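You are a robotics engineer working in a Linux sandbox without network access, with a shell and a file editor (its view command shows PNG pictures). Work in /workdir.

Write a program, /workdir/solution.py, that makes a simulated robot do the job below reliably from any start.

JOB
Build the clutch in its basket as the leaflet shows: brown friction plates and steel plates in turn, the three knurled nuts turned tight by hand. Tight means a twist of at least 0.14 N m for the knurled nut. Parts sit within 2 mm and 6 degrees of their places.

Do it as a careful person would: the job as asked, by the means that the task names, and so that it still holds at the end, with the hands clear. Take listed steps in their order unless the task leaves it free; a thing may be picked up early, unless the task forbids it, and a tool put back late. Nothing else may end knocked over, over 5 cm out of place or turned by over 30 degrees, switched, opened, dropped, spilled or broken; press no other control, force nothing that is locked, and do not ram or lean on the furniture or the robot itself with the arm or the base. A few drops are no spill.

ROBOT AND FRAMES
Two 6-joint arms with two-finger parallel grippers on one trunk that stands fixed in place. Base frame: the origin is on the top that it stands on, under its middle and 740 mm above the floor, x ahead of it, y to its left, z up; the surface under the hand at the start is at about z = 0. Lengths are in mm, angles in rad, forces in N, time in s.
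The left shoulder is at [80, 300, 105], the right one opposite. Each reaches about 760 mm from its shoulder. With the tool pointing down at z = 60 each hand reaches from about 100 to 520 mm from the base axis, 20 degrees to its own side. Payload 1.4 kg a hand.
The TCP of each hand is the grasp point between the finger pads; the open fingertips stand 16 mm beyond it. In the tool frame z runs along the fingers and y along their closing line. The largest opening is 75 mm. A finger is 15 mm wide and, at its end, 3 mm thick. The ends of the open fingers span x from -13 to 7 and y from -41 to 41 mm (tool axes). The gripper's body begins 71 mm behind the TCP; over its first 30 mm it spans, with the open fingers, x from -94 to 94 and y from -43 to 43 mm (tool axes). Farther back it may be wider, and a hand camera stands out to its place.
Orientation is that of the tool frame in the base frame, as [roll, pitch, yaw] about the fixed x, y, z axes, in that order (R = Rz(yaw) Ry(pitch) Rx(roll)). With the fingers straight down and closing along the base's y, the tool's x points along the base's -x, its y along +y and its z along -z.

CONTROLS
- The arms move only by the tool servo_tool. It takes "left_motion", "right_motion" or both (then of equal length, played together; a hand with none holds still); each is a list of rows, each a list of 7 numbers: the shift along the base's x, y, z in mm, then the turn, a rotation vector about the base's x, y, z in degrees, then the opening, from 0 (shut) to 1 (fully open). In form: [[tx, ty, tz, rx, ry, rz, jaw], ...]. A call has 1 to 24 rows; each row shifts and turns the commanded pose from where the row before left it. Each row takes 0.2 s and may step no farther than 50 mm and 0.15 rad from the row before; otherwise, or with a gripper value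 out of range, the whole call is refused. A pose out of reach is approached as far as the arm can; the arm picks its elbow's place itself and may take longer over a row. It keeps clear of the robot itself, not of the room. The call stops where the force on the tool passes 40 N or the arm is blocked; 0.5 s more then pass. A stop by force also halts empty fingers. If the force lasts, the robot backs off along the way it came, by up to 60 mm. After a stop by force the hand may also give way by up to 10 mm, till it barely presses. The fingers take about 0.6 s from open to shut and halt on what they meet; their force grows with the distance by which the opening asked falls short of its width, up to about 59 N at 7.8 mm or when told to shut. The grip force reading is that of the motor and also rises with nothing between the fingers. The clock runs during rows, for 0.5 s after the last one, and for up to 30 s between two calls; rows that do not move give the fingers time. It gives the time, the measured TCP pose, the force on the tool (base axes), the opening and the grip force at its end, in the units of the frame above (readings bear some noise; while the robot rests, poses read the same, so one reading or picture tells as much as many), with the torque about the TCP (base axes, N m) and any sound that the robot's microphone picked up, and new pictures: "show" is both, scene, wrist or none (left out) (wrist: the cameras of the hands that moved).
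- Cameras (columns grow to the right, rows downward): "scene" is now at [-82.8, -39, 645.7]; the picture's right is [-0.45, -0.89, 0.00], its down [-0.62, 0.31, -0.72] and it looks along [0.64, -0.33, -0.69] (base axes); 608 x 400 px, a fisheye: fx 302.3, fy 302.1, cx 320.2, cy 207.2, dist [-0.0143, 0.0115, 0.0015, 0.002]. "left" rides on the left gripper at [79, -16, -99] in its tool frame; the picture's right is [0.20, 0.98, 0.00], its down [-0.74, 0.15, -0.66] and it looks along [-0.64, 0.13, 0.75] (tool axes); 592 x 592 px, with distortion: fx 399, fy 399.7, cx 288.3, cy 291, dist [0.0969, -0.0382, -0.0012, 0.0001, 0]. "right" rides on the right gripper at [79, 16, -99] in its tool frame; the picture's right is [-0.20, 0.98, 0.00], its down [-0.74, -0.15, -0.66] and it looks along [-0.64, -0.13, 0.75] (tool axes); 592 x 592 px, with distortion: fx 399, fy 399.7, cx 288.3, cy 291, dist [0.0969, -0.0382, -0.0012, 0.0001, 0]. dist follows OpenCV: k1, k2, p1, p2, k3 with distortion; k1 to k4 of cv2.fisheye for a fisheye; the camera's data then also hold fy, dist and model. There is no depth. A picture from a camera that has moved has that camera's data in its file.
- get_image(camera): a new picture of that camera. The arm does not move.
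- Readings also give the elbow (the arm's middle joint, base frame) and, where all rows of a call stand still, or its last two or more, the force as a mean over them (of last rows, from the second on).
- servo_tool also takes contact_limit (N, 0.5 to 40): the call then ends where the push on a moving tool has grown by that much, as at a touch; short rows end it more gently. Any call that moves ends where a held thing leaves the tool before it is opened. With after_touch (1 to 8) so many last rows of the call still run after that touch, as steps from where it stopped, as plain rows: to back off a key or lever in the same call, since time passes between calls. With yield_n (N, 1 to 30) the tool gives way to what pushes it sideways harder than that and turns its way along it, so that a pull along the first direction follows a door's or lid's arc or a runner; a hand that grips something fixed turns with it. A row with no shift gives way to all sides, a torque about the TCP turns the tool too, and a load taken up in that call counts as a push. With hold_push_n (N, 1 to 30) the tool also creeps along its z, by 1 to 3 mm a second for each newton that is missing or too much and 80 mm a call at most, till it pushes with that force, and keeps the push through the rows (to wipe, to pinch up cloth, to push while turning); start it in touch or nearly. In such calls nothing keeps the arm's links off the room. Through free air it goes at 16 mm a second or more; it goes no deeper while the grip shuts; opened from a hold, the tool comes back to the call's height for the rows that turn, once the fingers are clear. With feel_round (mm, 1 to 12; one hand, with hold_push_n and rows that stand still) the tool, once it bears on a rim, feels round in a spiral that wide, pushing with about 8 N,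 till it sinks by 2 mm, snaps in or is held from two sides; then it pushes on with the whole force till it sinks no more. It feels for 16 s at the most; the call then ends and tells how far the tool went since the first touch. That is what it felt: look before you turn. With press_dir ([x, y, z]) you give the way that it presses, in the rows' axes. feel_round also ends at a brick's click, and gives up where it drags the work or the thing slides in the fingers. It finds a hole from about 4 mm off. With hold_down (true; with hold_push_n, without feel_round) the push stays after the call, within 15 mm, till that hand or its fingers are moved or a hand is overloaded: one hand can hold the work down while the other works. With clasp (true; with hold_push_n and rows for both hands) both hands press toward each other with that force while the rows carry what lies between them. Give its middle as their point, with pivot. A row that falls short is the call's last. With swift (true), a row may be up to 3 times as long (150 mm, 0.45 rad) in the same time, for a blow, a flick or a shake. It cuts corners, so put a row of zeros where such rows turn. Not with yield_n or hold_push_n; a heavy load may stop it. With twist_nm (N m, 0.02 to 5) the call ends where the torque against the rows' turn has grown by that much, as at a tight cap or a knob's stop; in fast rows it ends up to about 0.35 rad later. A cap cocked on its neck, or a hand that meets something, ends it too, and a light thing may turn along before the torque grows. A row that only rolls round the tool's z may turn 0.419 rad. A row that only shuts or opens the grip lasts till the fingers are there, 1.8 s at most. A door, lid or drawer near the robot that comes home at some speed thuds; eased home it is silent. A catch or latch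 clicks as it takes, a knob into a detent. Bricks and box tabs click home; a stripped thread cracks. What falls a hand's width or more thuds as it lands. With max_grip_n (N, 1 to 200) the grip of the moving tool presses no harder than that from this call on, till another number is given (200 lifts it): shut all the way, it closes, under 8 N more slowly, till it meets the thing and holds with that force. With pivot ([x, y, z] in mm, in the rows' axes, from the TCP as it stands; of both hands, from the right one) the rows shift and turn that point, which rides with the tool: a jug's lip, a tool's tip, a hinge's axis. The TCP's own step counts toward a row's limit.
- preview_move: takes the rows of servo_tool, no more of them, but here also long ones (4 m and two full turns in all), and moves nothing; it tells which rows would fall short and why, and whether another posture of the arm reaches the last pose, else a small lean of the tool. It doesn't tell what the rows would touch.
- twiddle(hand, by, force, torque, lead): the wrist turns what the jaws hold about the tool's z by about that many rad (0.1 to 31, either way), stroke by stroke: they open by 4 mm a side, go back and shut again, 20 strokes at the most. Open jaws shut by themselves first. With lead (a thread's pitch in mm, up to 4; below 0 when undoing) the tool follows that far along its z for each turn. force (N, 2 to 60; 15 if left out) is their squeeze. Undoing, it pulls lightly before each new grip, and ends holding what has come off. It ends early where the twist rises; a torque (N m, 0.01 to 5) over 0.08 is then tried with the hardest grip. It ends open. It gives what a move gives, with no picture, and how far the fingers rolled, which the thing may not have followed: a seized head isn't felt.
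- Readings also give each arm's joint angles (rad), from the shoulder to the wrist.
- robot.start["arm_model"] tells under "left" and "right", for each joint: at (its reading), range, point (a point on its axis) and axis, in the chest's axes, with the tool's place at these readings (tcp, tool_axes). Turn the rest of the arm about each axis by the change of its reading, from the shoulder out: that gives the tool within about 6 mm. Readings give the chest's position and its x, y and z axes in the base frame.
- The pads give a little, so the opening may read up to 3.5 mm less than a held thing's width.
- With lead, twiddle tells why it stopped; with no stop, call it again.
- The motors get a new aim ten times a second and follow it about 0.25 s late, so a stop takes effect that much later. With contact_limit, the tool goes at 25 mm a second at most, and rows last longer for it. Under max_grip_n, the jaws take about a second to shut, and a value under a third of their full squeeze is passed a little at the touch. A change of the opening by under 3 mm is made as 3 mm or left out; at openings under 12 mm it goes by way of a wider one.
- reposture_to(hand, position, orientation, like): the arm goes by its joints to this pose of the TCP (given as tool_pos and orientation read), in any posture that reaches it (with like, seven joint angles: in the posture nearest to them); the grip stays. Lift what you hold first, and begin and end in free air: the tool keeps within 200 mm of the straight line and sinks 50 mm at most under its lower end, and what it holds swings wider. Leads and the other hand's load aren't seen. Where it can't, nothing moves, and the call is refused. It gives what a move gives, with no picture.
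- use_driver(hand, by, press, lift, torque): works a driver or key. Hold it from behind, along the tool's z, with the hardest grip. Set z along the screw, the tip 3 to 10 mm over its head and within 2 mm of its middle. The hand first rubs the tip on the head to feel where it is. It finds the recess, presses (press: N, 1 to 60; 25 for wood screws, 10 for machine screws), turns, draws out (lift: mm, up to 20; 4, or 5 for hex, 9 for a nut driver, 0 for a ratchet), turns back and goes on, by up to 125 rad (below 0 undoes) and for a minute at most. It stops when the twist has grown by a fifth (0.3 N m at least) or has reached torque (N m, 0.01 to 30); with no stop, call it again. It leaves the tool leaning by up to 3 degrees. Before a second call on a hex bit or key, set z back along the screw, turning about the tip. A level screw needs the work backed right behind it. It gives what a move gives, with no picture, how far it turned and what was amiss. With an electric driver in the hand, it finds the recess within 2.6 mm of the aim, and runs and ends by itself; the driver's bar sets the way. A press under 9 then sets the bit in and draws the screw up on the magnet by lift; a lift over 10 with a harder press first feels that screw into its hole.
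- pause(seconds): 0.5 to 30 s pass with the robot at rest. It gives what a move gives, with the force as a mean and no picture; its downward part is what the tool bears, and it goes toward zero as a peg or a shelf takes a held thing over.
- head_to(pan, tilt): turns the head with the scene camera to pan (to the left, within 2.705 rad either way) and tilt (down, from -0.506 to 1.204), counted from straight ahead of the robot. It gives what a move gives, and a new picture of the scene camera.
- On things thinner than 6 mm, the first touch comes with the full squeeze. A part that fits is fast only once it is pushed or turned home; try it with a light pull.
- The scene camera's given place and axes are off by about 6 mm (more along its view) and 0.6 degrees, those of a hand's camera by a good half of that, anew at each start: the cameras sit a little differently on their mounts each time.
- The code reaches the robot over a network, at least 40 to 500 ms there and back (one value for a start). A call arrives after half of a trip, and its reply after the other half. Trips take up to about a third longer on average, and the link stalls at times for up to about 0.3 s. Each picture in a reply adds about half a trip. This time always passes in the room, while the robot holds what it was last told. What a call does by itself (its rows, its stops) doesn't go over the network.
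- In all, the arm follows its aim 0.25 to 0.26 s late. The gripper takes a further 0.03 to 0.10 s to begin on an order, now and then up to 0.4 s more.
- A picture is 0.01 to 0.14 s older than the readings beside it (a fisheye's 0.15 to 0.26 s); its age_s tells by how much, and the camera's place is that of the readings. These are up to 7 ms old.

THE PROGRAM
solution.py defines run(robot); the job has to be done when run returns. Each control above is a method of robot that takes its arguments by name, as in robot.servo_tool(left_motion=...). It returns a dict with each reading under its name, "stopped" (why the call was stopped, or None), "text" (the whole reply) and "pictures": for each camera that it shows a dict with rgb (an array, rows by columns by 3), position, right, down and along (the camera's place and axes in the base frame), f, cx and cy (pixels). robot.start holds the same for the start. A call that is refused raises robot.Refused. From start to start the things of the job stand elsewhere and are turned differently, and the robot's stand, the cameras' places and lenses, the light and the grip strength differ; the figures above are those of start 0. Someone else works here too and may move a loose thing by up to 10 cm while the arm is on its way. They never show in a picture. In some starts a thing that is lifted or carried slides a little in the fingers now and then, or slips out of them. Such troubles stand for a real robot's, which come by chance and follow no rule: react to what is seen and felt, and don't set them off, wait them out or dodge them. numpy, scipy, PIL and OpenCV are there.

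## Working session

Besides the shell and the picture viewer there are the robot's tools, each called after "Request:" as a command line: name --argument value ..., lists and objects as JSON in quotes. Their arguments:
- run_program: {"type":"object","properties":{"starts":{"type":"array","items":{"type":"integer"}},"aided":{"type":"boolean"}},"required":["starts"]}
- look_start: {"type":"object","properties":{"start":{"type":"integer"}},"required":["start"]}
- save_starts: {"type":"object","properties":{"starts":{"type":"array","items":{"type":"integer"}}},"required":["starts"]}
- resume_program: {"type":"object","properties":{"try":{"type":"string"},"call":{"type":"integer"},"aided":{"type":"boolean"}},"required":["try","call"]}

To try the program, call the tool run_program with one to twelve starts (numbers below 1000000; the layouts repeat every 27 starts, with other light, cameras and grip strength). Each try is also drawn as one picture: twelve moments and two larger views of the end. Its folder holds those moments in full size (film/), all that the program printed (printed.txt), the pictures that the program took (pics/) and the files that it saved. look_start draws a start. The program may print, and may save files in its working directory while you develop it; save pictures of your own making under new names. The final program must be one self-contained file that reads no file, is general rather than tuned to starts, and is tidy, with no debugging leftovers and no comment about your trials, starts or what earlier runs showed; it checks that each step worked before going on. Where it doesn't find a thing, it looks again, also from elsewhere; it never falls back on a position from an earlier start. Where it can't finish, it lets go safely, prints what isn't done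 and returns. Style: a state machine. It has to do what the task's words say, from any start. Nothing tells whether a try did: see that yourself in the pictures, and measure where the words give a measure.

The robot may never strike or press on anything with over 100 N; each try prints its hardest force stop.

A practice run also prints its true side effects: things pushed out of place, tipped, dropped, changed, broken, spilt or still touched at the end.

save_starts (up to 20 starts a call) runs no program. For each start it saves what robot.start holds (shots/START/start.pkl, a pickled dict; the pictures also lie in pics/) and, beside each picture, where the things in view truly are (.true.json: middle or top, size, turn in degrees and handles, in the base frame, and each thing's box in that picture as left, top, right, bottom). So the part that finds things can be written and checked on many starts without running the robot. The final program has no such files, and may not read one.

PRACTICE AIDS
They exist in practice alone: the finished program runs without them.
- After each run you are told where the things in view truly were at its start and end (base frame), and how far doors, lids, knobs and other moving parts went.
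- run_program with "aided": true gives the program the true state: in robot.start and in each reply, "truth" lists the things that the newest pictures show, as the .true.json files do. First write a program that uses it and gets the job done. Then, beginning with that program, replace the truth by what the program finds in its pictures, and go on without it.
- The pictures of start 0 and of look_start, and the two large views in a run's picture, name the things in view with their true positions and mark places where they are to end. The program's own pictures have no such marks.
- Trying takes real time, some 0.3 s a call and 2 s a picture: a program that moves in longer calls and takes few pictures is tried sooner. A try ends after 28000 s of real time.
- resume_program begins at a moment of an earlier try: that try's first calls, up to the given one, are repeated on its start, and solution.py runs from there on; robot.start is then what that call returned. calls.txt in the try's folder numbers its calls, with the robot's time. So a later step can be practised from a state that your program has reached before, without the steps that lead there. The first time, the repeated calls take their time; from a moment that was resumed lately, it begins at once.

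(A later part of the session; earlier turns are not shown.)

```bash
cd /workdir; cat src/g_world.py
```

```text
# ---------------------------------------------------------------- what is known of the bench

CELLS = plan_grid(BENCH[0] + 10, BENCH[1], 20, 4).reshape(-1, 3)
PALM = Shape().block(BODY)
FOUND = 0.42                    # the score at which a part's model counts as fitting


def lies_on(a, b):
    """Whether part a would be moved if part b were lifted."""
    if a is b or norm((a.p - b.p)[:2]) > a.kind.radius + b.kind.radius + 25:
        return False
    A, B = (apply(part.T, part.kind.shape.skin(2)) for part in (a, b))
    over, under = (P[cKDTree(Q[:, :2]).query(P[:, :2], distance_upper_bound=2.5)[0] < 9] for P, Q in ((A, B), (B, A)))
    if not len(over):
        return False
    if a.kind in SMALL and b.kind in PLATES and tilt(a.T) > 12:
        return over[:, 2].max() > under[:, 2].min()
    if b.kind in SMALL and a.kind in PLATES and tilt(b.T) > 12:
        return under[:, 2].max() <= over[:, 2].min()
    return over[:, 2].mean() > under[:, 2].mean()


def refit(view, part, cov):
    """Fits a part near its known pose; a fit from farther off counts only if it is clearly better."""
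    best, kind = Fit(part.T), part.kind
    trials = [(part.T, sigmas, 0.015) for sigmas in ((1.5, 1, 0.7), (3, 2, 1.5, 1, 0.7), (6, 4, 2.5, 1.5, 1, 0.7))]
    if kind in SMALL and not kind.either_way:
        trials.append((part.T @ FLIP, (6, 4, 2.5, 1.5, 1, 0.7), 0.04))
    for T, sigmas, margin in trials:
        fit = rating(view, kind, view.fit(kind.shape, T, cov, sigmas=sigmas, but=part), part)
        if fit.score > best.score + margin:
            best = fit
    return best


def sits(part, seat, proud=0.0):
    """Whether a part is seen in its seat; a small one's height and lean show less exactly than a plate's."""
    height, lean = (2.5, 7) if part.kind in SMALL else (1.7, 4.5)
    off, upright = part.p - seat[:3, 3], min(tilt(part.T), 180 - tilt(part.T) if part.kind.either_way else 180)
    return norm(off[:2]) < 2 and -height < off[2] < height + proud and upright < lean


def grounded(view, kind, T, floor):
    """Slides a small part's pose along the line of sight till it rests on what lies under it."""
    skin, ray = apply(T, kind.shape.skin(2)), unit(T[:3, 3] - view.eye)
    low = skin[skin[:, 2].argmin()]
    under = floor[(norm(floor[:, :2] - low[:2], axis=1) < 3) & (floor[:, 2] < low[2] + 4), 2]
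    air = min(low[2], low[2] - max(under, default=0.0), key=abs)
    return pose(None, -ray * air / ray[2]) @ T if kind in SMALL and abs(air) < 4 and tilt(T) % 174 > 6 else T


class World:
    """The arms, the fixture and the parts, as the pictures have shown them."""

    def __init__(self, robot):
        self.robot = robot
        self.right, self.left = self.arms = Arm(robot, 'right'), Arm(robot, 'left')
        self.fixture, self.furniture, self.parts = Fixture(), [], []
        self.ghosts = []                        # parts that have turned out to be none
        self.load = self.held = None            # the part in the hand, and its pose in the tool frame
        self.seen = np.zeros(len(CELLS), bool)

    def loose(self, kind=None):
        return [p for p in self.parts if not p.built and p is not self.load and kind in (None, p.kind)]

    def solids(self, arm, but=None):
        """All that an arm has to keep clear of."""
        columns = [(ARM_COLUMN, pose(None, other.base() * [1, 1, 0])) for other in self.arms if other is not arm]
        parts = [(p.kind.shape, p.T) for p in self.parts if p is not but and p is not self.load]
        return self.fixture.members + self.furniture + columns + parts

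    def floor(self, but=None):
        """Points on all that lies or stands on the table."""
        solids = self.solids(None, but)
        return np.vstack([apply(T, shape.skin(4 if shape.size()[1] < 170 else 15)) for shape, T in solids])

    def likely(self, rounds):
        """The cells worth searching: first those round the fixture, later all."""
        x, y = np.abs(CELLS[:, :2] - (50, 0)).T
        near = ((x < 260) & (y < 520)) | (rounds > 1)
        taken = np.abs(CELLS[:, :2]).max(1) < 66
        for shape, T in self.furniture + [(ARM_COLUMN, pose(None, arm.base() * [1, 1, 0])) for arm in self.arms]:
            if shape is not ARM_PLATE:
                taken |= shape.hides(apply(inv(T), 1e4 * UP), apply(inv(T), CELLS), 5)
        return near & ~taken

    def spots(self, arm, part, R, cost=0.0):
        """Bare places within easy reach of the right arm, where an arm could put a part down with the turn R."""
        kind, floor = part.kind, self.floor(part)
        places = [(*cell[:2], resting(kind, R, 0)) for cell in CELLS[self.seen & on_bench(CELLS, 80)]]
        spare = cKDTree(floor[:, :2]).query(np.reshape(places, (-1, 3))[:, :2])[0] - kind.radius - 6 * (kind is FRICTION)
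        for at in STANDS if kind in PLATES else []:
            gaps = [norm(p.p[:2] - at) - p.kind.radius for p in self.parts if p is not part]
            places, spare = places + [(*at, 12 + kind.half)], np.r_[spare, min(gaps + [999]) - kind.radius]
        places = np.reshape(places, (-1, 3))
        own, right = (norm((places - a.base())[:, :2], axis=1) for a in (arm, self.right))
        costs = ((right - 320) / 70) ** 2 + (np.maximum(own - 400, 0) / 60) ** 2 + norm(places - part.p, axis=1) / 150
        costs += np.maximum(45 - spare, 0) / 8 + np.where(spare < (8 if kind in PLATES else 18), np.inf, 0)
        goals = []
        while len(goals) < 3 and len(costs) and costs.min() < np.inf:
            best = costs.argmin()
            goals.append(Goal(pose(R, places[best]), cost=cost + costs[best]))
            costs[norm(places - places[best], axis=1) < 70] = np.inf
        return goals

    # -- the scene camera

    def find_bench(self):
        """Finds the fixture and the leaflet, turning the head where the first picture doesn't show them."""
        picture = self.robot.start['pictures']['scene']
        for pan in (-0.4, 0.1, -0.8, None):
            view = View(picture)
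            fit = find_fixture(view)
            if fit.score > 0.36 and fit.count > 500:
                break
            if pan is None:
                raise Trouble('the basket is not to be seen')
            picture = self.robot.head_to(pan=pan, tilt=0.9)['pictures']['scene']
        view.T = inv(fit.T) @ view.T
        stand = inv(pose(swing(fit.T[:3, 2], UP) @ fit.T[:3, :3], fit.T[:3, 3] * [1, 1, 0]))
        self.furniture = [(WALL, pose()), (BINS, pose()), (POLE, stand), (LEAFLET, find_leaflet(view).T)]
        for arm in self.arms:
            arm.stand = stand
            self.furniture.append((ARM_PLATE, stand @ pose(None, arm.foot * [1, 1, 0])))

    # -- the hands' cameras

    def find_mount(self, arm, picture):
        """Finds where the camera sits on the hand from where its picture shows the fingers."""
        view = View(picture)
        fit = view.search(finger_shape(arm.width), [arm.reading], spread(7, 7, 0.35, 0.35), 30)
        arm.mount = inv(fit.T if fit.score > 0.4 else arm.reading) @ view.T
        return fit.score > 0.4

    def stage(self, view, arm):
        """Gives a hand's picture its camera's true pose and the solids that stand in it."""
        tool = arm.tool()
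        if self.load:
            self.load.T = tool @ self.held
        view.T = tool @ arm.mount
        view.solids = [(arm, finger_shape(arm.width), tool), (arm, PALM, tool)]
        view.solids += [(self.fixture, shape, T) for shape, T in self.fixture.members]
        view.solids += [(part, part.kind.shape, part.T) for part in self.parts]
        view.solids += [(self, shape, T) for shape, T in self.furniture]
        view.solids += [(self, ARM_FOOT if a is arm else ARM_COLUMN, pose(None, a.base() * [1, 1, 0])) for a in self.arms]

    def fixture_in(self, view, arm, cov):
        """Fits the fixture to a hand's picture, searching as widely as the arm's errors call for."""
        own = self.fixture
        if not arm.calibrated:
            draws = np.random.default_rng(0).multivariate_normal(np.zeros(6), cov, 16)
            slid = sorted((view.slide(own, nudge(pose(), d), 90, own) for d in draws), key=lambda f: -f.score)
            fits = [view.fit(own, f.T, cov, pose(), (6, 4, 4, 2.5, 1.5, 1, 0.7), own) for f in slid[:4]]
            return max(fits, key=lambda f: f.score)
        middle = view.ground(view.centre * [1, 0.7], 20)
        A = np.c_[np.eye(3), np.cross(np.eye(3), middle).T]
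        doubt = np.sqrt(np.trace(A @ cov @ A.T)) * view.scale(middle)
        fit = view.fit(own, pose(), cov, but=own)
        if fit.count and fit.score < 0.45:
            wider = view.fit(own, view.slide(own, pose(), int(3 * doubt) + 3, own).T, cov, pose(), but=own)
            fit = max(fit, wider, key=lambda f: f.score)
        return fit

    def follow_basket(self, view):
        """Notes how the basket has turned on its base, with all that is built into it."""
        own = self.fixture
        fit = view.fit(BASKET, own.basket, spread(0.5, 0.3, 0.2, 2), but=own)
        if fit.score > 0.4 and fit.count > 250:
            turn = pose(rz(gap(own.basket, fit.T)[5]))
            own.basket = turn @ own.basket
            for part in self.parts:
                part.T = turn @ part.T if part.built else part.T

    def look(self, arm):
        """Takes a picture with a hand's camera, and corrects the arm's errors by the fixture in it."""
        view = View(arm.play([], 0, show='wrist')['pictures'][arm.hand])
        for again in (True, False):
            self.stage(view, arm)
            J, cov, before = arm.sensitivity(), arm.cov, arm.tool()
            fit = self.fixture_in(view, arm, J @ cov @ J.T)
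            if fit.score < 0.36 or fit.count < (100 if arm.calibrated else 500):
                return view
            arm.learn(J, fit)
            arm.calibrated = True
            if not again or norm(gap(before, arm.tool())[:3]) < 4:
                break
            arm.cov = cov
        self.stage(view, arm)
        if view.scale(HUB_TOP * UP) > 1.5:
            self.follow_basket(view)
            self.stage(view, arm)
        return view

    def revisit(self, view, part):
        """Fits a known part anew, and forgets it if it is plainly not there."""
        kind, scale = part.kind, view.scale(part.p)
        shown = view.shows(apply(part.T, kind.shape.skin(4)), part).mean()
        if shown < 0.4 or scale < view.focal[0] / SIGHT:
            return
        level = tilt(part.T) % 176 < 4
        cov = spread(3, 0.1, 0.5, 3) if level and kind in SMALL else spread(3, 0.7, 2, 3) if level else spread(3, 2, 4, 4)
        fit = refit(view, part, cov)
        if fit.score < FOUND + 0.1:
            wider = rating(view, kind, view.search(kind.shape, [part.T], cov, int(7 * scale), part, True), part)
            fit = max(fit, wider, key=lambda f: f.score)
        closer = scale * shown > 1.25 * part.sure
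        if fit.score > FOUND + (0.08 if closer and shown > 0.7 else 0):
            if scale * shown > 0.75 * part.sure:
                part.T = fit.T if level else grounded(view, kind, fit.T, self.floor(part))
                part.sure, part.score = scale * shown, fit.score
            part.view = view.given
        elif shown > 0.7 and (scale * shown > 0.6 * part.sure or fit.score < 0.15):
            self.parts.remove(part)
        view.solids = [s for s in view.solids if s[0] is not part] + [(part, kind.shape, part.T)] * (part in self.parts)

    def levels(self, view, kind, pixel, floor):
        """The heights that a small part could stand on where a pixel shows it."""
        for x, y, z in POCKETS.get(kind, ()):
            if norm(np.cross((x, y, z + kind.half) - view.eye, view.rays(pixel))) < 5:
                return [z]
        found = []
        for level in np.arange(0.0, 100, 2):
            below = floor[np.abs(floor[:, :2] - view.ground(pixel, level + kind.half)[:2]).max(1) < 5, 2]
            top = below.max() if len(below) else 0.0
            if (abs(top - level) <= 1 or level == 0) and all(abs(min(top, level + 1) - z) > 1.5 for z in found):
                found.append(top if level else 0.0)
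        return sorted(found)[:4]

    def discover(self, view):
        """Adds the parts that a picture shows and that are not known yet."""
        def add(kind, fit):
            if fit.score < FOUND + 0.07 * (kind in (BEARING, PIN, RETAINER) and tilt(fit.T) % 170 > 10):
                return
            fit.T = grounded(view, kind, fit.T, floor)
            p, skin = fit.T[:3, 3], apply(fit.T, kind.shape.skin(4))
            shown = view.shows(skin).mean()
            rivals = self.parts + [ghost for ghost in self.ghosts if ghost.kind is kind]
            twin = any((part.kind in SMALL) == (kind in SMALL) and norm(part.p - p) < 11 for part in rivals)
            if shown > 0.35 and not twin and skin[:, 2].min() > -4 and (kind in SMALL or skin[:, 2].min() < 20):
                self.parts.append(Part(kind, fit.T, view.scale(p) * shown, view.given, fit.score))
                view.solids.append((self.parts[-1], kind.shape, fit.T))

        def wanted(kind):
            return sum(p.built for p in self.parts if p.kind is kind) < kind.count

        floor = self.floor()
        for p in ring_places(view, 14) if any(map(wanted, PLATES)) else []:
            known = any(part.kind in PLATES and norm((part.p - p)[:2]) < 25 for part in self.parts)
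            if not known and norm(p[:2]) > 60 and view.shows(hoop(pose(None, p), 45)).mean() > 0.33:
                add(*plate_at(view, p))
        floor = self.floor()
        for colour, kinds in (('red', [SPRING]), ('yellow', [NUT]), ('metal', [BEARING, PIN, RETAINER])):
            kinds = list(filter(wanted, kinds))
            for pixel, mask in blobs(view, colour) if kinds else []:
                near = floor[norm(np.cross(floor - view.eye, view.rays(pixel)), axis=1) < 25]
                add(*small_part_at(view, kinds, pixel, mask, {kind: self.levels(view, kind, pixel, near) for kind in kinds}))

    def weed(self):
        """Where more parts of a kind seem to lie about than there are, drops those that fit poorly."""
        for kind in PLATES + SMALL:
            loose = sorted(self.loose(kind), key=lambda p: -p.score)
            accounted = sum(p.kind is kind for p in self.parts) - len(loose)
            for part in loose[max(kind.count - accounted, 0):]:
                if part.score < FOUND + 0.12:
                    self.parts.remove(part)

    def perceive(self, arm):
        """Looks, and brings what is known of the loose parts up to date."""
        view = self.look(arm)
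        for part in sorted(self.loose(), key=lambda p: -p.p[2]):
            self.revisit(view, part)
        self.discover(view)
        self.weed()
        near = norm(CELLS - view.eye, axis=1) < SIGHT - 50
        near[near] = view.framed(view.project(CELLS[near]), 25)
        view.solids = [s for s in view.solids if s[1] not in (STAND, RACK, FRICTION.shape, STEEL.shape)]
        self.seen[near] |= view.shows(CELLS[near])
        return view

    def forget(self, part, radius):
        """Gives a part up, and with it what was known of the bench round it."""
        self.parts = [p for p in self.parts if p is not part]
        self.seen[norm((CELLS - part.p)[:, :2], axis=1) < radius] = False

    def weigh(self, view, arm):
        """Finds how the part lies in the fingers; tells whether it is there."""
        part, tool = self.load, arm.tool()
        frame = np.kron(np.eye(2), tool[:3, :3])
        sizes = [2, 1.2, 2, 3, 5, 3] if part.kind in PLATES else [2, 0.5, 2, 2, 6, 2]
        cov = frame @ np.diag(np.r_[sizes[:3], radians(sizes[3:])] ** 2) @ frame.T
        fit = refit(view, part, cov)
        if fit.score < 0.55:
            pad = pose(None, (0, 0, 12))
            guesses = [tool @ pad @ pose(ry(radians(a))) @ inv(pad) @ self.held for a in (0, -8, 8, -17, 17, -28, 28, -42, 42)]
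            wider = rating(view, part.kind, view.search(part.kind.shape, guesses, cov, 28, but=part), part)
            fit = wider if wider.score > fit.score + 0.04 else fit
        if fit.score < 0.33:
            return False
        slid = max(norm(np.cross(fit.T[:3, 3] - part.p, unit(part.p - view.eye))) - 1.2, 0)
        part.T = view.ranged(fit.T, part.p, np.diag(0.5 + slid ** 2 * np.array([0.3, 0.3, 3]))) if part.kind in SMALL else fit.T
        self.held = inv(tool) @ part.T
        return True

    def seated(self, view, part, seat):
        """Finds how a part lies that has been let go over its seat."""
        part.T, cov = seat, spread(1.5, 2, 2, 3)
        fit = refit(view, part, cov)
        for height in (-3, 3, 7, 12, 18) if fit.score < 0.55 else ():
            other = rating(view, part.kind, view.fit(part.kind.shape, lifted(seat, height), cov, but=part), part)
            fit = other if other.score > fit.score + 0.04 else fit
        part.T = view.ranged(fit.T, seat[:3, 3], spread(0.5, 1.5, 0, 0)) if part.kind in SMALL else fit.T
        part.sure, part.view, part.score = view.scale(part.p), view.given, fit.score
```

```bash
cd /workdir; cat src/c_vision.py src/f_find.py
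```

```text
# ---------------------------------------------------------------- pictures and edge fits

@dataclass
class Fit:
    T: np.ndarray
    score: float = 0.0          # how much of the outline lies on edges of the picture
    count: int = 0              # edge points in sight
    info: np.ndarray = None     # what the picture tells of the pose (an inverse covariance)


class View:
    """A picture, its lens, its camera's pose T, and the known solids that may stand in front of things."""

    def __init__(self, picture):
        self.rgb = np.ascontiguousarray(picture['rgb'])
        u, _, vt = np.linalg.svd(np.array([picture['right'], picture['down'], picture['along']], float).T)
        self.given = self.T = pose(u @ vt, picture['position'])
        self.focal = np.array([picture['f'], picture.get('fy', picture['f'])])
        self.centre = np.array([picture['cx'], picture['cy']])
        self.dist = np.array(picture['dist'], float)
        self.fisheye = picture['model'] == 'fisheye'
        self.soft = cv2.GaussianBlur(22 * np.sqrt(self.rgb.astype(np.float32) + 12), (0, 0), 0.7)
        self.solids, self.cache = [], {}

    @property
    def eye(self):
        return self.T[:3, 3]

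    def project(self, P):
        X, k = (np.asarray(P, float) - self.eye) @ self.T[:3, :3], self.dist
        if self.fisheye:
            r = np.hypot(X[..., 0], X[..., 1]) + 1e-9
            t = np.arctan2(r, X[..., 2])
            scale = t * np.polyval([k[3], k[2], k[1], k[0], 1], t * t) / r
            return X[..., :2] * scale[..., None] * self.focal + self.centre
        z = np.maximum(X[..., 2], 1e-3)
        x, y = X[..., 0] / z, X[..., 1] / z
        r2 = np.minimum(x * x + y * y, 1.6)
        g = 1 + r2 * (k[0] + r2 * (k[1] + r2 * k[4]))
        return np.stack([x * g + 2 * k[2] * x * y + k[3] * (r2 + 2 * x * x),
                         y * g + 2 * k[3] * x * y + k[2] * (r2 + 2 * y * y)], -1) * self.focal + self.centre

    def rays(self, uv):
        uv = np.asarray(uv, float)
        lens = np.array([[self.focal[0], 0, self.centre[0]], [0, self.focal[1], self.centre[1]], [0, 0, 1]])
        undistort = cv2.fisheye.undistortPoints if self.fisheye else cv2.undistortPoints
        flat = undistort(uv.reshape(-1, 1, 2), lens, self.dist).reshape(uv.shape)
        return unit(np.concatenate([flat, np.ones(flat.shape[:-1] + (1,))], -1)) @ self.T[:3, :3].T

    def ground(self, uv, z):
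        """Where the pixels' rays meet the height z."""
        d = self.rays(uv)
        return self.eye + d * ((z - self.eye[2]) / np.minimum(d[..., 2], -1e-3))[..., None]

    def scale(self, p):
        """Pixels to a millimetre at p."""
        return self.focal[0] / norm(p - self.eye)

    def framed(self, uv, border=3):
        return np.all((uv > border) & (uv < np.array(self.rgb.shape[1::-1]) - 1 - border), axis=-1)

    def behind(self, shape, T, P, grow=0.5):
        """Which points a solid hides."""
        centre, radius = shape.size()
        back = inv(T)
        eye, Q = apply(back, self.eye), apply(back, P)
        rays = unit(Q - eye)
        hidden = (centre - eye) @ (centre - eye) - (rays @ (centre - eye)) ** 2 < (radius + grow) ** 2
        if hidden.any():
            hidden[hidden] = shape.hides(eye, Q[hidden], grow)
        return hidden

    def shows(self, P, but=None):
        """Which points are in the picture, with no known solid (but those of one owner) in front of them."""
        seen = self.framed(self.project(P))
        if not seen.any():
            return seen
        middle = P[seen].mean(0)
        line, width = middle - self.eye, norm(P[seen] - middle, axis=1).max()
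        for owner, shape, T in self.solids:
            centre, radius = shape.size()
            offset = apply(T, centre) - self.eye
            apart = norm(offset - line * np.clip(offset @ line / (line @ line), 0, 1))
            if owner is not but and apart < radius + width:
                seen[seen] = ~self.behind(shape, T, P[seen])
        return seen

    def edges(self, shape, T, but=None):
        """The shape's edge points that are in sight, and their tangents, in its own frame."""
        eye = apply(inv(T), self.eye)
        P, D = shape.outline(eye)
        keep = norm(np.cross(unit(P - eye), D), axis=1) > 0.3
        keep[keep] = ~shape.hides(eye, P[keep])
        keep[keep] = self.shows(apply(T, P[keep]), but)
        return P[keep], D[keep]

    def trace(self, P, D):
        """Pixels and picture normals of edge points."""
        uv = self.project(P)
        return uv, unit(self.project(P + 0.2 * D) - uv)[:, ::-1] * [1, -1]

    def steps(self, uv, normal, reach):
        """The strongest changes of colour along each normal: their offsets and weights."""
        s = np.arange(-reach - 0.5, reach + 0.6, 0.5)
        line, along = uv[:, None] + s[:, None] * normal[:, None], 1.2 * normal[:, None, ::-1] * [1, -1]
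        a, b, c = (sample(self.soft, line + k * along) for k in (-1, 0, 1))
        mean = (a + b + c) / 3
        g = np.maximum(norm(mean[:, 2:] - mean[:, :-2], axis=-1) - norm(c - a, axis=-1)[:, 1:-1] / 2.4, 0)
        left, mid, right = g[:, :-2], g[:, 1:-1], g[:, 2:]
        peak = np.where((mid > left) & (mid >= right) & (mid > 3), mid, 0)
        at = s[2:-2] + 0.25 * (left - right) / np.minimum(left - 2 * mid + right, -1e-6) * (peak > 0)
        best = np.argsort(-peak, 1)[:, :4]
        peak = np.take_along_axis(peak, best, 1)
        return np.take_along_axis(at, best, 1), peak / (peak + 12)

    def fit(self, shape, T, cov, prior=None, sigmas=(4, 2.5, 1.5, 1, 0.7), but=None):
        """Draws the shape from T onto the picture's edges; cov is how far it may be from the prior pose."""
        prior, stiffness = T if prior is None else prior, inv(cov)
        for k, sigma in enumerate(sigmas):
            if k % 2 == 0:
                P, D = self.edges(shape, T, but)
            if len(P) < 8:
                return Fit(T)
            X = apply(T, P)
            uv, normal = self.trace(X, D @ T[:3, :3].T)
            at, strength = self.steps(uv, normal, int(2.5 * sigma + 2))
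            G = np.stack([((self.project(X + 0.01 * e) - uv) * normal).sum(1) * 100 for e in np.eye(3)], 1)
            J, off, d = np.c_[G, np.cross(X - T[:3, 3], G)], gap(prior, T), np.zeros(6)
            for _ in range(8):
                pull = strength * np.exp(-0.5 * ((at - (J @ d)[:, None]) / sigma) ** 2)
                total = pull.sum(1)
                found = total / (total + 0.25)
                weight = found / (2 * sigma ** 2)
                info = J.T @ (J * weight[:, None])
                d = np.linalg.solve(info + stiffness,
                                    J.T @ (weight * (pull * at).sum(1) / (total + 1e-9)) - stiffness @ off)
            T = nudge(T, d)
        return Fit(T, found.mean(), len(P), info)

    def ranged(self, T, prior, cov):
        """A small thing's size tells its distance poorly: slides its pose along the line of sight toward a prior place."""
        ray = unit(T[:3, 3] - self.eye)
        pull = ray @ inv(cov[:3, :3])
        return pose(None, ray * (pull @ (prior - T[:3, 3])) / (pull @ ray + 1 / 16)) @ T

    def grain(self):
        """The edges' directions as doubled angles, weighted by how clear the edges are."""
        if 'grain' not in self.cache:
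            gx, gy = cv2.Sobel(self.soft, -1, 1, 0) / 8, cv2.Sobel(self.soft, -1, 0, 1) / 8
            xx, yy, xy = (gx * gx).sum(2), (gy * gy).sum(2), (gx * gy).sum(2)
            m = np.sqrt(xx + yy) + 1e-6
            weight = (m > 2) / ((m + 8) * m)
            self.cache['grain'] = cv2.GaussianBlur(np.dstack([(xx - yy) * weight, 2 * xy * weight]), (0, 0), 1.5)
        return self.cache['grain']

    def slide(self, shape, T, reach, but=None, level=False):
        """Slides the shape across the picture, by up to reach pixels, to where its outline matches best.

        It swings about the eye, or with level it keeps its height and its turn.
        """
        P, D = self.edges(shape, T, but)
        if len(P) < 8:
            return Fit(T)
        uv, n = self.trace(apply(T, P), D @ T[:3, :3].T)
        pixel = uv.round().astype(int)
        (x0, y0), (x1, y1) = pixel.min(0), pixel.max(0) + 1
        template = np.zeros((y1 - y0, x1 - x0, 2), np.float32)
        np.add.at(template, (pixel[:, 1] - y0, pixel[:, 0] - x0),
                  np.c_[n[:, 0] ** 2 - n[:, 1] ** 2, 2 * n[:, 0] * n[:, 1]])
        padded = cv2.copyMakeBorder(self.grain(), *[reach] * 4, cv2.BORDER_CONSTANT)
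        match = cv2.matchTemplate(padded[y0:y1 + 2 * reach, x0:x1 + 2 * reach], template, cv2.TM_CCORR) / len(P)
        _, score, _, place = cv2.minMaxLoc(match)
        if level:
            return Fit(pose(T[:3, :3], self.ground(self.project(T[:3, 3]) + place - reach, T[2, 3])), score, len(P))
        turn = swing(*self.rays([uv.mean(0), uv.mean(0) + place - reach]))
        return Fit(pose(turn, self.eye - turn @ self.eye) @ T, score, len(P))

    def search(self, shape, guesses, cov, reach, but=None, level=False):
        """The best fit from several guesses."""
        slid = sorted((self.slide(shape, T, reach, but, level) for T in guesses), key=lambda f: -f.score)
        return max((self.fit(shape, f.T, cov, but=but) for f in slid[:4]), key=lambda f: f.score)


def sample(image, uv):
    uv = np.asarray(uv, np.float32)
    grid = uv if uv.ndim == 3 else uv[None]
    values = cv2.remap(image, grid[..., 0], grid[..., 1], cv2.INTER_LINEAR, borderMode=cv2.BORDER_REPLICATE)
    return values if uv.ndim == 3 else values[0]


class Fixture:
    """The basket with its base, the stands and the racks, fitted as one. The basket can turn on its base."""

    def __init__(self):
        self.basket = pose()

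    @property
    def members(self):
        return [(BASKET, self.basket)] + FIXED

    def outline(self, eye):
        points, tangents = [], []
        for shape, T in self.members:
            own_eye = apply(inv(T), eye)
            P, D = shape.outline(own_eye)
            keep = ~shape.hides(own_eye, P)
            points.append(apply(T, P[keep]))
            tangents.append(D[keep] @ T[:3, :3].T)
        return np.vstack(points), np.vstack(tangents)

    def hides(self, eye, P):
        return (norm(P[:, :2], axis=1) > 66) & BASKET.hides(eye, P)

# ---------------------------------------------------------------- finding things

RING = Shape(3).circle(51, 0)
AXES = [rz(radians(a)) @ ry(radians(t)) for t, step in ((25, 60), (48, 36), (70, 30), (90, 24), (115, 36))
        for a in range(0, 360, step)]


def on_bench(P, margin=0):
    return np.all((P[..., :2] > BENCH[0] + margin) & (P[..., :2] < BENCH[1] - margin), axis=-1)


def plan_grid(low, high, step, z):
    X, Y = np.meshgrid(np.arange(low[0], high[0], step), np.arange(low[1], high[1], step))
    return np.dstack([X, Y, 0 * X + z])


def tints(view, table_points=None):
    """Redness, blueness and brightness of each pixel as logarithms, counted from those of the table."""
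    if 'tints' not in view.cache:
        g = np.log(cv2.GaussianBlur(view.rgb.astype(np.float32), (0, 0), 0.7 if view.fisheye else 1.2) + 6)
        tint = np.dstack([g[..., 0] - g[..., 1], g[..., 2] - g[..., 1], g[..., 1]])
        if table_points is None:
            table_points = view.ground(pixel_grid(view, 10), 0)
            table_points = table_points[on_bench(table_points)]
            table_points = table_points[view.shows(table_points)]
        values = sample(tint, view.project(table_points)) if len(table_points) else tint[::8, ::8].reshape(-1, 3)
        values = values[(values[:, 2] > 3.9) & (np.abs(values[:, :2]).max(1) < 0.45)]
        table = [-0.1, -0.05, 4.8]
        if len(values) > 30:
            greenness = -values[:, 0] - values[:, 1]
            greenest = values[(greenness > np.percentile(greenness, 50)) & (values[:, 0] < np.percentile(values[:, 0], 60))]
            table = np.median(greenest if len(greenest) else values, 0)
        view.cache['tints'] = tint - np.float32(table)
    return view.cache['tints']


def coloured(tint, colour):
    red, blue, bright = np.moveaxis(tint, -1, 0)
    if colour == 'red':
        return (red > 0.45) & (red + 2 * blue > 0.35)
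    if colour == 'yellow':
        return (blue < -0.38) & (red < -0.8 * blue - 0.12) & (red > 0.02)
    if colour == 'brown':
        return (red > 0.33) & (red > -0.9 * blue) & (red + 2 * blue < 0.35)
    if colour == 'cream':
        return (red > 0.07) & (red < 0.33) & (blue < -0.03) & (blue > -0.45) & (bright > 0.15)
    if colour == 'blue':
        return (blue > 0.25) & (red < -0.2)
    if colour == 'table':
        return (np.abs(red + blue) < 0.06) & (np.abs(red) < 0.11) & (np.abs(bright) < 0.7)
    metal = (red + blue > 0.07) & (blue > -0.04) & (red > 0.02) & (red < 0.3) & (blue < 0.35)
    return metal | (bright < -1.25) if colour == 'metal' else metal & (bright < 0.25)


def find_fixture(view):
    """The fixture's pose in the base frame, from a picture of the scene camera."""
    step, half = 6, 70
    grid = plan_grid((-400, -950), (1050, 950), step, 10)
    uv = view.project(grid)
    ahead = plan_grid((80, -400), (500, 400), 10, 0).reshape(-1, 3)
    tint = sample(tints(view, ahead[view.framed(view.project(ahead))]), uv)
    picture = np.float32(np.dstack([coloured(tint, 'cream'), coloured(tint, 'blue')]) & view.framed(uv)[..., None])
    guesses = []
    for yaw in radians(np.arange(0, 360, 5)):
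        P = plan_grid([-half * step] * 2, [half * step + 1] * 2, step, 0) @ rz(yaw)
        x, y = P[..., 0], np.abs(P[..., 1])
        rack = np.maximum(np.abs(x - 135) - 22, np.abs(y - 240) - 150)
        stand = np.min([norm(P[..., :2] - at, axis=-1) for at in STANDS], axis=0)
        cream = 1.0 * ((rack < 0) | (stand < 24)) - 0.8 * (((rack > 5) & (rack < 30)) | ((stand > 30) & (stand < 42)))
        square = np.maximum(np.abs(x), y)
        blue = 3.0 * (square < 70) - 1.5 * ((square > 80) & (square < 110))
        _, score, _, (i, j) = cv2.minMaxLoc(cv2.matchTemplate(picture, np.float32(np.dstack([cream, blue])), cv2.TM_CCORR))
        guesses.append((score, pose(rz(yaw), grid[j + half, i + half] * [1, 1, 0])))
    fits = [view.fit(Fixture(), T, spread(15, 6, 0.7, 4), sigmas=(5, 4, 3, 2, 1.5, 1, 0.7))
            for _, T in sorted(guesses, key=lambda g: -g[0])[:2]]
    return max(fits, key=lambda f: f.score)


def find_leaflet(view):
    guesses = [pose(None, (222, y, 0)) for y in range(-120, 141, 12)]
    fits = [view.fit(LEAFLET, T, spread(15, 1, 0.5, 3), sigmas=(4, 2, 1)) for T in guesses]

    def contrast(fit):
        """Paper inside the outline, something darker outside."""
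        heights = np.linspace(0.1, 0.9, 9)
        sides = [np.c_[134 * heights, 0 * heights + y, 265 * heights] for y in (-204, 204, -219, 219)]
        bright = [sample(tints(view), view.project(apply(fit.T, P)))[:, 2] for P in sides]
        return np.clip(np.r_[bright[0] - bright[2], bright[1] - bright[3]], -0.3, 0.3).mean()

    return max(fits, key=lambda f: f.score + 2 * contrast(f))


def agreement(view, shape, T, but=None):
    """How well the picture's edges run along the shape's."""
    P, D = view.edges(shape, T, but)
    if len(P) < 8:
        return 0.0
    uv, n = view.trace(apply(T, P), D @ T[:3, :3].T)
    return (sample(view.grain(), uv) * np.c_[n[:, 0] ** 2 - n[:, 1] ** 2, 2 * n[:, 0] * n[:, 1]]).sum(1).mean()


def share(view, colour, P, but=None):
    """The share of the points P, as far as they show, that have a colour."""
    P = P[view.shows(P, but)] if len(P) else P
    return coloured(sample(tints(view), view.project(P)), colour).mean() if len(P) else 0.0


def hoop(T, radius):
    a = np.linspace(0, 2 * pi, 61)[1:]
    return apply(T, np.c_[radius * cos(a), radius * sin(a), 0 * a])


def pixel_grid(view, step):
    return plan_grid((step / 2, step / 2), view.rgb.shape[1::-1], step, 0)[..., :2].reshape(-1, 2)


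def ring_places(view, z):
    """Where circles of a plate's size show at about the height z."""
    step = 2.0
    corners = view.ground(pixel_grid(view, 24), z)
    corners = corners[on_bench(corners) & (norm(corners - view.eye, axis=1) < SIGHT)]
    if len(corners) < 4:
        return []
    grid = plan_grid(corners.min(0) - 50, corners.max(0) + 50, step, z)
    uv = view.project(grid)
    flat = sample(cv2.GaussianBlur(view.soft, (0, 0), 1.2), uv)
    gx, gy = cv2.Sobel(flat, -1, 1, 0) / 8, cv2.Sobel(flat, -1, 0, 1) / 8
    xx, yy, xy = (gx * gx).sum(2), (gy * gy).sum(2), (gx * gy).sum(2)
    m = np.sqrt(xx + yy) + 1e-6
    weight = np.float32(view.framed(uv)) / ((m + 6) * m)
    X, Y = np.meshgrid(*[np.arange(-58, 59, step)] * 2)
    r = np.hypot(X, Y) + 1e-6
    band = np.exp(-0.5 * ((r - 51) / 1.6) ** 2)
    kernels = np.float32([X * X - Y * Y, 2 * X * Y] / r ** 2 * band / band.sum())
    match = sum(cv2.filter2D(image * weight, -1, kernel, borderType=cv2.BORDER_CONSTANT)
                for image, kernel in zip((xx - yy, 2 * xy), kernels))
    brown = np.float32(coloured(sample(tints(view), uv), 'brown') & view.framed(uv))
    lining = np.float32(np.abs(r - 44.7) < 5.5)
    match += 0.5 * cv2.filter2D(brown, -1, (lining - 0.5 * (r < 58) * (1 - lining)) / lining.sum(), borderType=cv2.BORDER_CONSTANT)
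    peaks = (match == cv2.dilate(match, np.ones((13, 13)))) & (match > 0.1)
    return list(grid[peaks][np.argsort(-match[peaks])][:10])


def fringe(view, kind, T, but):
    """Points just outside a part's outline, but for those that others of its kind stand behind."""
    skin = apply(T, kind.shape.skin(2))
    hull = view.project(skin)
    hull = hull[ConvexHull(hull).vertices]
    along = np.r_[0, np.cumsum(norm(np.roll(hull, -1, 0) - hull, axis=1))]
    uv = np.c_[[np.interp(np.linspace(0, along[-1], 60), along, np.r_[c, c[0]]) for c in hull.T]].T
    uv += unit(uv - uv.mean(0)) * (2.5 + view.scale(T[:3, 3]))
    rays = view.rays(uv)
    for owner, shape, other in view.solids:
        if shape is kind.shape and owner is not but and len(rays):
            rays = rays[~view.behind(shape, other, view.eye + 1000 * rays)]
    return view.eye + rays * norm(T[:3, 3] - view.eye)


def rating(view, kind, fit, but=None):
    """The fit with its score cut down where the picture lacks the part's colour."""
    if fit.count < (80 if kind in PLATES else 30):
        return Fit(fit.T)
    if kind in PLATES:
        if abs(unit(view.eye - fit.T[:3, 3]) @ fit.T[:3, 2]) < 0.25:
            return Fit(fit.T)
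        face = hoop(lifted(fit.T, -4 if kind is PRESSURE else kind.half), 45)
        brown = share(view, 'brown', face, but)
        colour = brown / 0.4 if kind is FRICTION else 1.3 - 2 * brown - 1.5 * share(view, 'table', face, but)
    else:
        skin = apply(fit.T, kind.shape.skin(2) * [0.85, 0.85, 0.9])
        colour = share(view, kind.colour, skin, but) / 0.5
        if kind.colour in ('red', 'yellow'):
            colour = min(colour / 1.5, 1) - 0.7 * share(view, kind.colour, fringe(view, kind, fit.T, but), but)
    return Fit(fit.T, fit.score * np.clip(colour, 0, 1), fit.count, fit.info)


def plate_at(view, p, but=None):
    """The plate whose rim shows near the point p: its kind and its fit."""
    leans = [np.eye(3)] + [rot(rz(a) @ [0.2, 0, 0]) for a in np.arange(4) * pi / 2]
    rims = []
    for R in leans:
        rims.append(view.fit(RING, pose(R, p), spread(6, 8, 8, 1), sigmas=(5, 3, 2, 1), but=but))
        if rims[0].score > 0.6 or rims[0].count < 25:
            break
    rim = max(rims, key=lambda f: f.score)
    if rim.score < 0.3 or rim.count < 25:
        return None, Fit(rim.T)
    if share(view, 'brown', hoop(rim.T, 45), but) > 0.25:
        kinds = [FRICTION]
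    else:
        kinds = [PRESSURE, STEEL] if share(view, 'metal', hoop(rim.T, 30), but) > 0.6 else [STEEL, PRESSURE]
    found = []
    for kind in kinds:
        middle = pose(None, (0, 0, 4 if kind is PRESSURE else -kind.half))
        levels = [rim.T, pose(None, rim.T[:3, 3])] + ([rim.T @ pose(None, (0, 0, 6))] if kind is PRESSURE else [])
        turns = np.arange(0, kind.fold, 6 if kind is PRESSURE else 4)
        poses = sorted((T @ middle @ pose(rz(radians(a))) for T in levels for a in turns),
                       key=lambda T: -agreement(view, kind.shape, T, but))
        found += [(kind, rating(view, kind, view.fit(kind.shape, T, spread(5, 8, 6, 5), but=but), but)) for T in poses[:2]]
        if found[-1][1].score > 0.55:
            break
    return max(found, key=lambda f: f[1].score)


def blobs(view, colour):
    """Patches of a colour, of about a small part's size, that no known thing accounts for: middle pixel and mask."""
    mask = coloured(tints(view), colour)
    v, u = np.nonzero(mask[::2, ::2])
    if not len(u):
        return []
    ground = view.ground(2 * np.c_[u, v], 2)
    free = on_bench(ground, 25) & (norm(ground - view.eye, axis=1) < SIGHT)
    plain = colour in ('grey', 'metal')
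    dark = tints(view)[2 * v, 2 * u, 2] < -0.7
    for owner, shape, T in view.solids:
        # A small part may lie on the fixture or on a plate; there only a clear colour tells it from them.
        bears = isinstance(owner, Fixture) or (isinstance(owner, Part) and owner.kind in PLATES)
        if not bears or (plain and shape not in (STAND, RACK)):
            test = free & ~dark if shape in (FRICTION.shape, STEEL.shape) else free
            free[np.flatnonzero(test)[view.behind(shape, T, ground[test], 2.0)]] = False
    keep = np.zeros(mask[::2, ::2].shape, np.uint8)
    keep[v[free], u[free]] = 1
    mask = np.uint8(mask) & np.kron(keep, np.ones((2, 2), np.uint8))[:mask.shape[0], :mask.shape[1]]
    mask = cv2.morphologyEx(cv2.morphologyEx(mask, cv2.MORPH_CLOSE, np.ones((3, 3))), cv2.MORPH_OPEN, np.ones((5, 5)))
    count, labels, stats, middles = cv2.connectedComponentsWithStats(mask)
    found = []
    for k in range(1, count):
        area = stats[k, cv2.CC_STAT_AREA] / view.scale(view.ground(middles[k], 10)) ** 2
        if (110 if plain else 70) < area < 1500 and view.framed(middles[k], 12):
            found.append((middles[k], labels == k))
    return found


def silhouette(view, kind, T):
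    image = np.zeros(view.rgb.shape[:2], np.uint8)
    outline = cv2.convexHull(np.float32(view.project(apply(T, kind.shape.skin(2)))))
    return cv2.fillConvexPoly(image, np.int32(16 * outline), 1, shift=4) > 0


def resting(kind, R, level):
    """The height of the middle of a part that lies on a level with the turn R."""
    return level - (kind.shape.skin(2) @ R[2]).min()


def seal_contrast(view, T):
    """How much darker than its races the bearing's seal shows."""
    face = T @ pose(None, (0, 0, 5 * np.sign(apply(inv(T), view.eye)[2])))
    outer, seal, inner = (np.median(sample(tints(view), view.project(hoop(face, r)))[:, 2]) for r in (11.8, 9, 6.1))
    return min(outer, inner) - seal


def small_part_at(view, kinds, pixel, mask, levels):
    """The small part that a patch shows: its kind and its fit. levels lists for each kind what it could stand on."""
    def guess(kind, R, level):
        return pose(R, view.ground(pixel, resting(kind, R, level)))

    def rated(kind, fit):
        fit = rating(view, kind, fit)
        fit.score *= min(1.0, 0.35 + (silhouette(view, kind, fit.T) & mask).sum() / mask.sum() / 1.3)
        if kind is BEARING:
            fit.score *= np.clip(seal_contrast(view, fit.T) / 0.35, 0, 1)
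        return kind, fit

    reach = int(9 * view.scale(view.ground(pixel, 10))) + 2
    found = [rated(kind, view.search(kind.shape, [guess(kind, R, level)], spread(5, 0.15, 0.7, 1), reach, level=True))
             for kind in kinds for level in levels[kind] for R in ([np.eye(3)] if kind.either_way else [np.eye(3), rx(pi)])]
    best = max(found, key=lambda f: f[1].score)
    if best[1].score < 0.56:
        for kind in kinds:
            turns = [R for R in AXES if R[2, 2] > -0.1 or not kind.either_way]
            slid = [view.slide(kind.shape, guess(kind, R, levels[kind][0]), reach, level=True) for R in turns]
            for fit in sorted(slid, key=lambda f: -f.score)[:5]:
                kind, fit = rated(kind, view.fit(kind.shape, fit.T, spread(5, 2, 15, 15), sigmas=(4, 3, 2.5, 1.5, 1, 0.7)))
                if fit.score - 0.03 > best[1].score:
                    best = kind, fit
    return best
```

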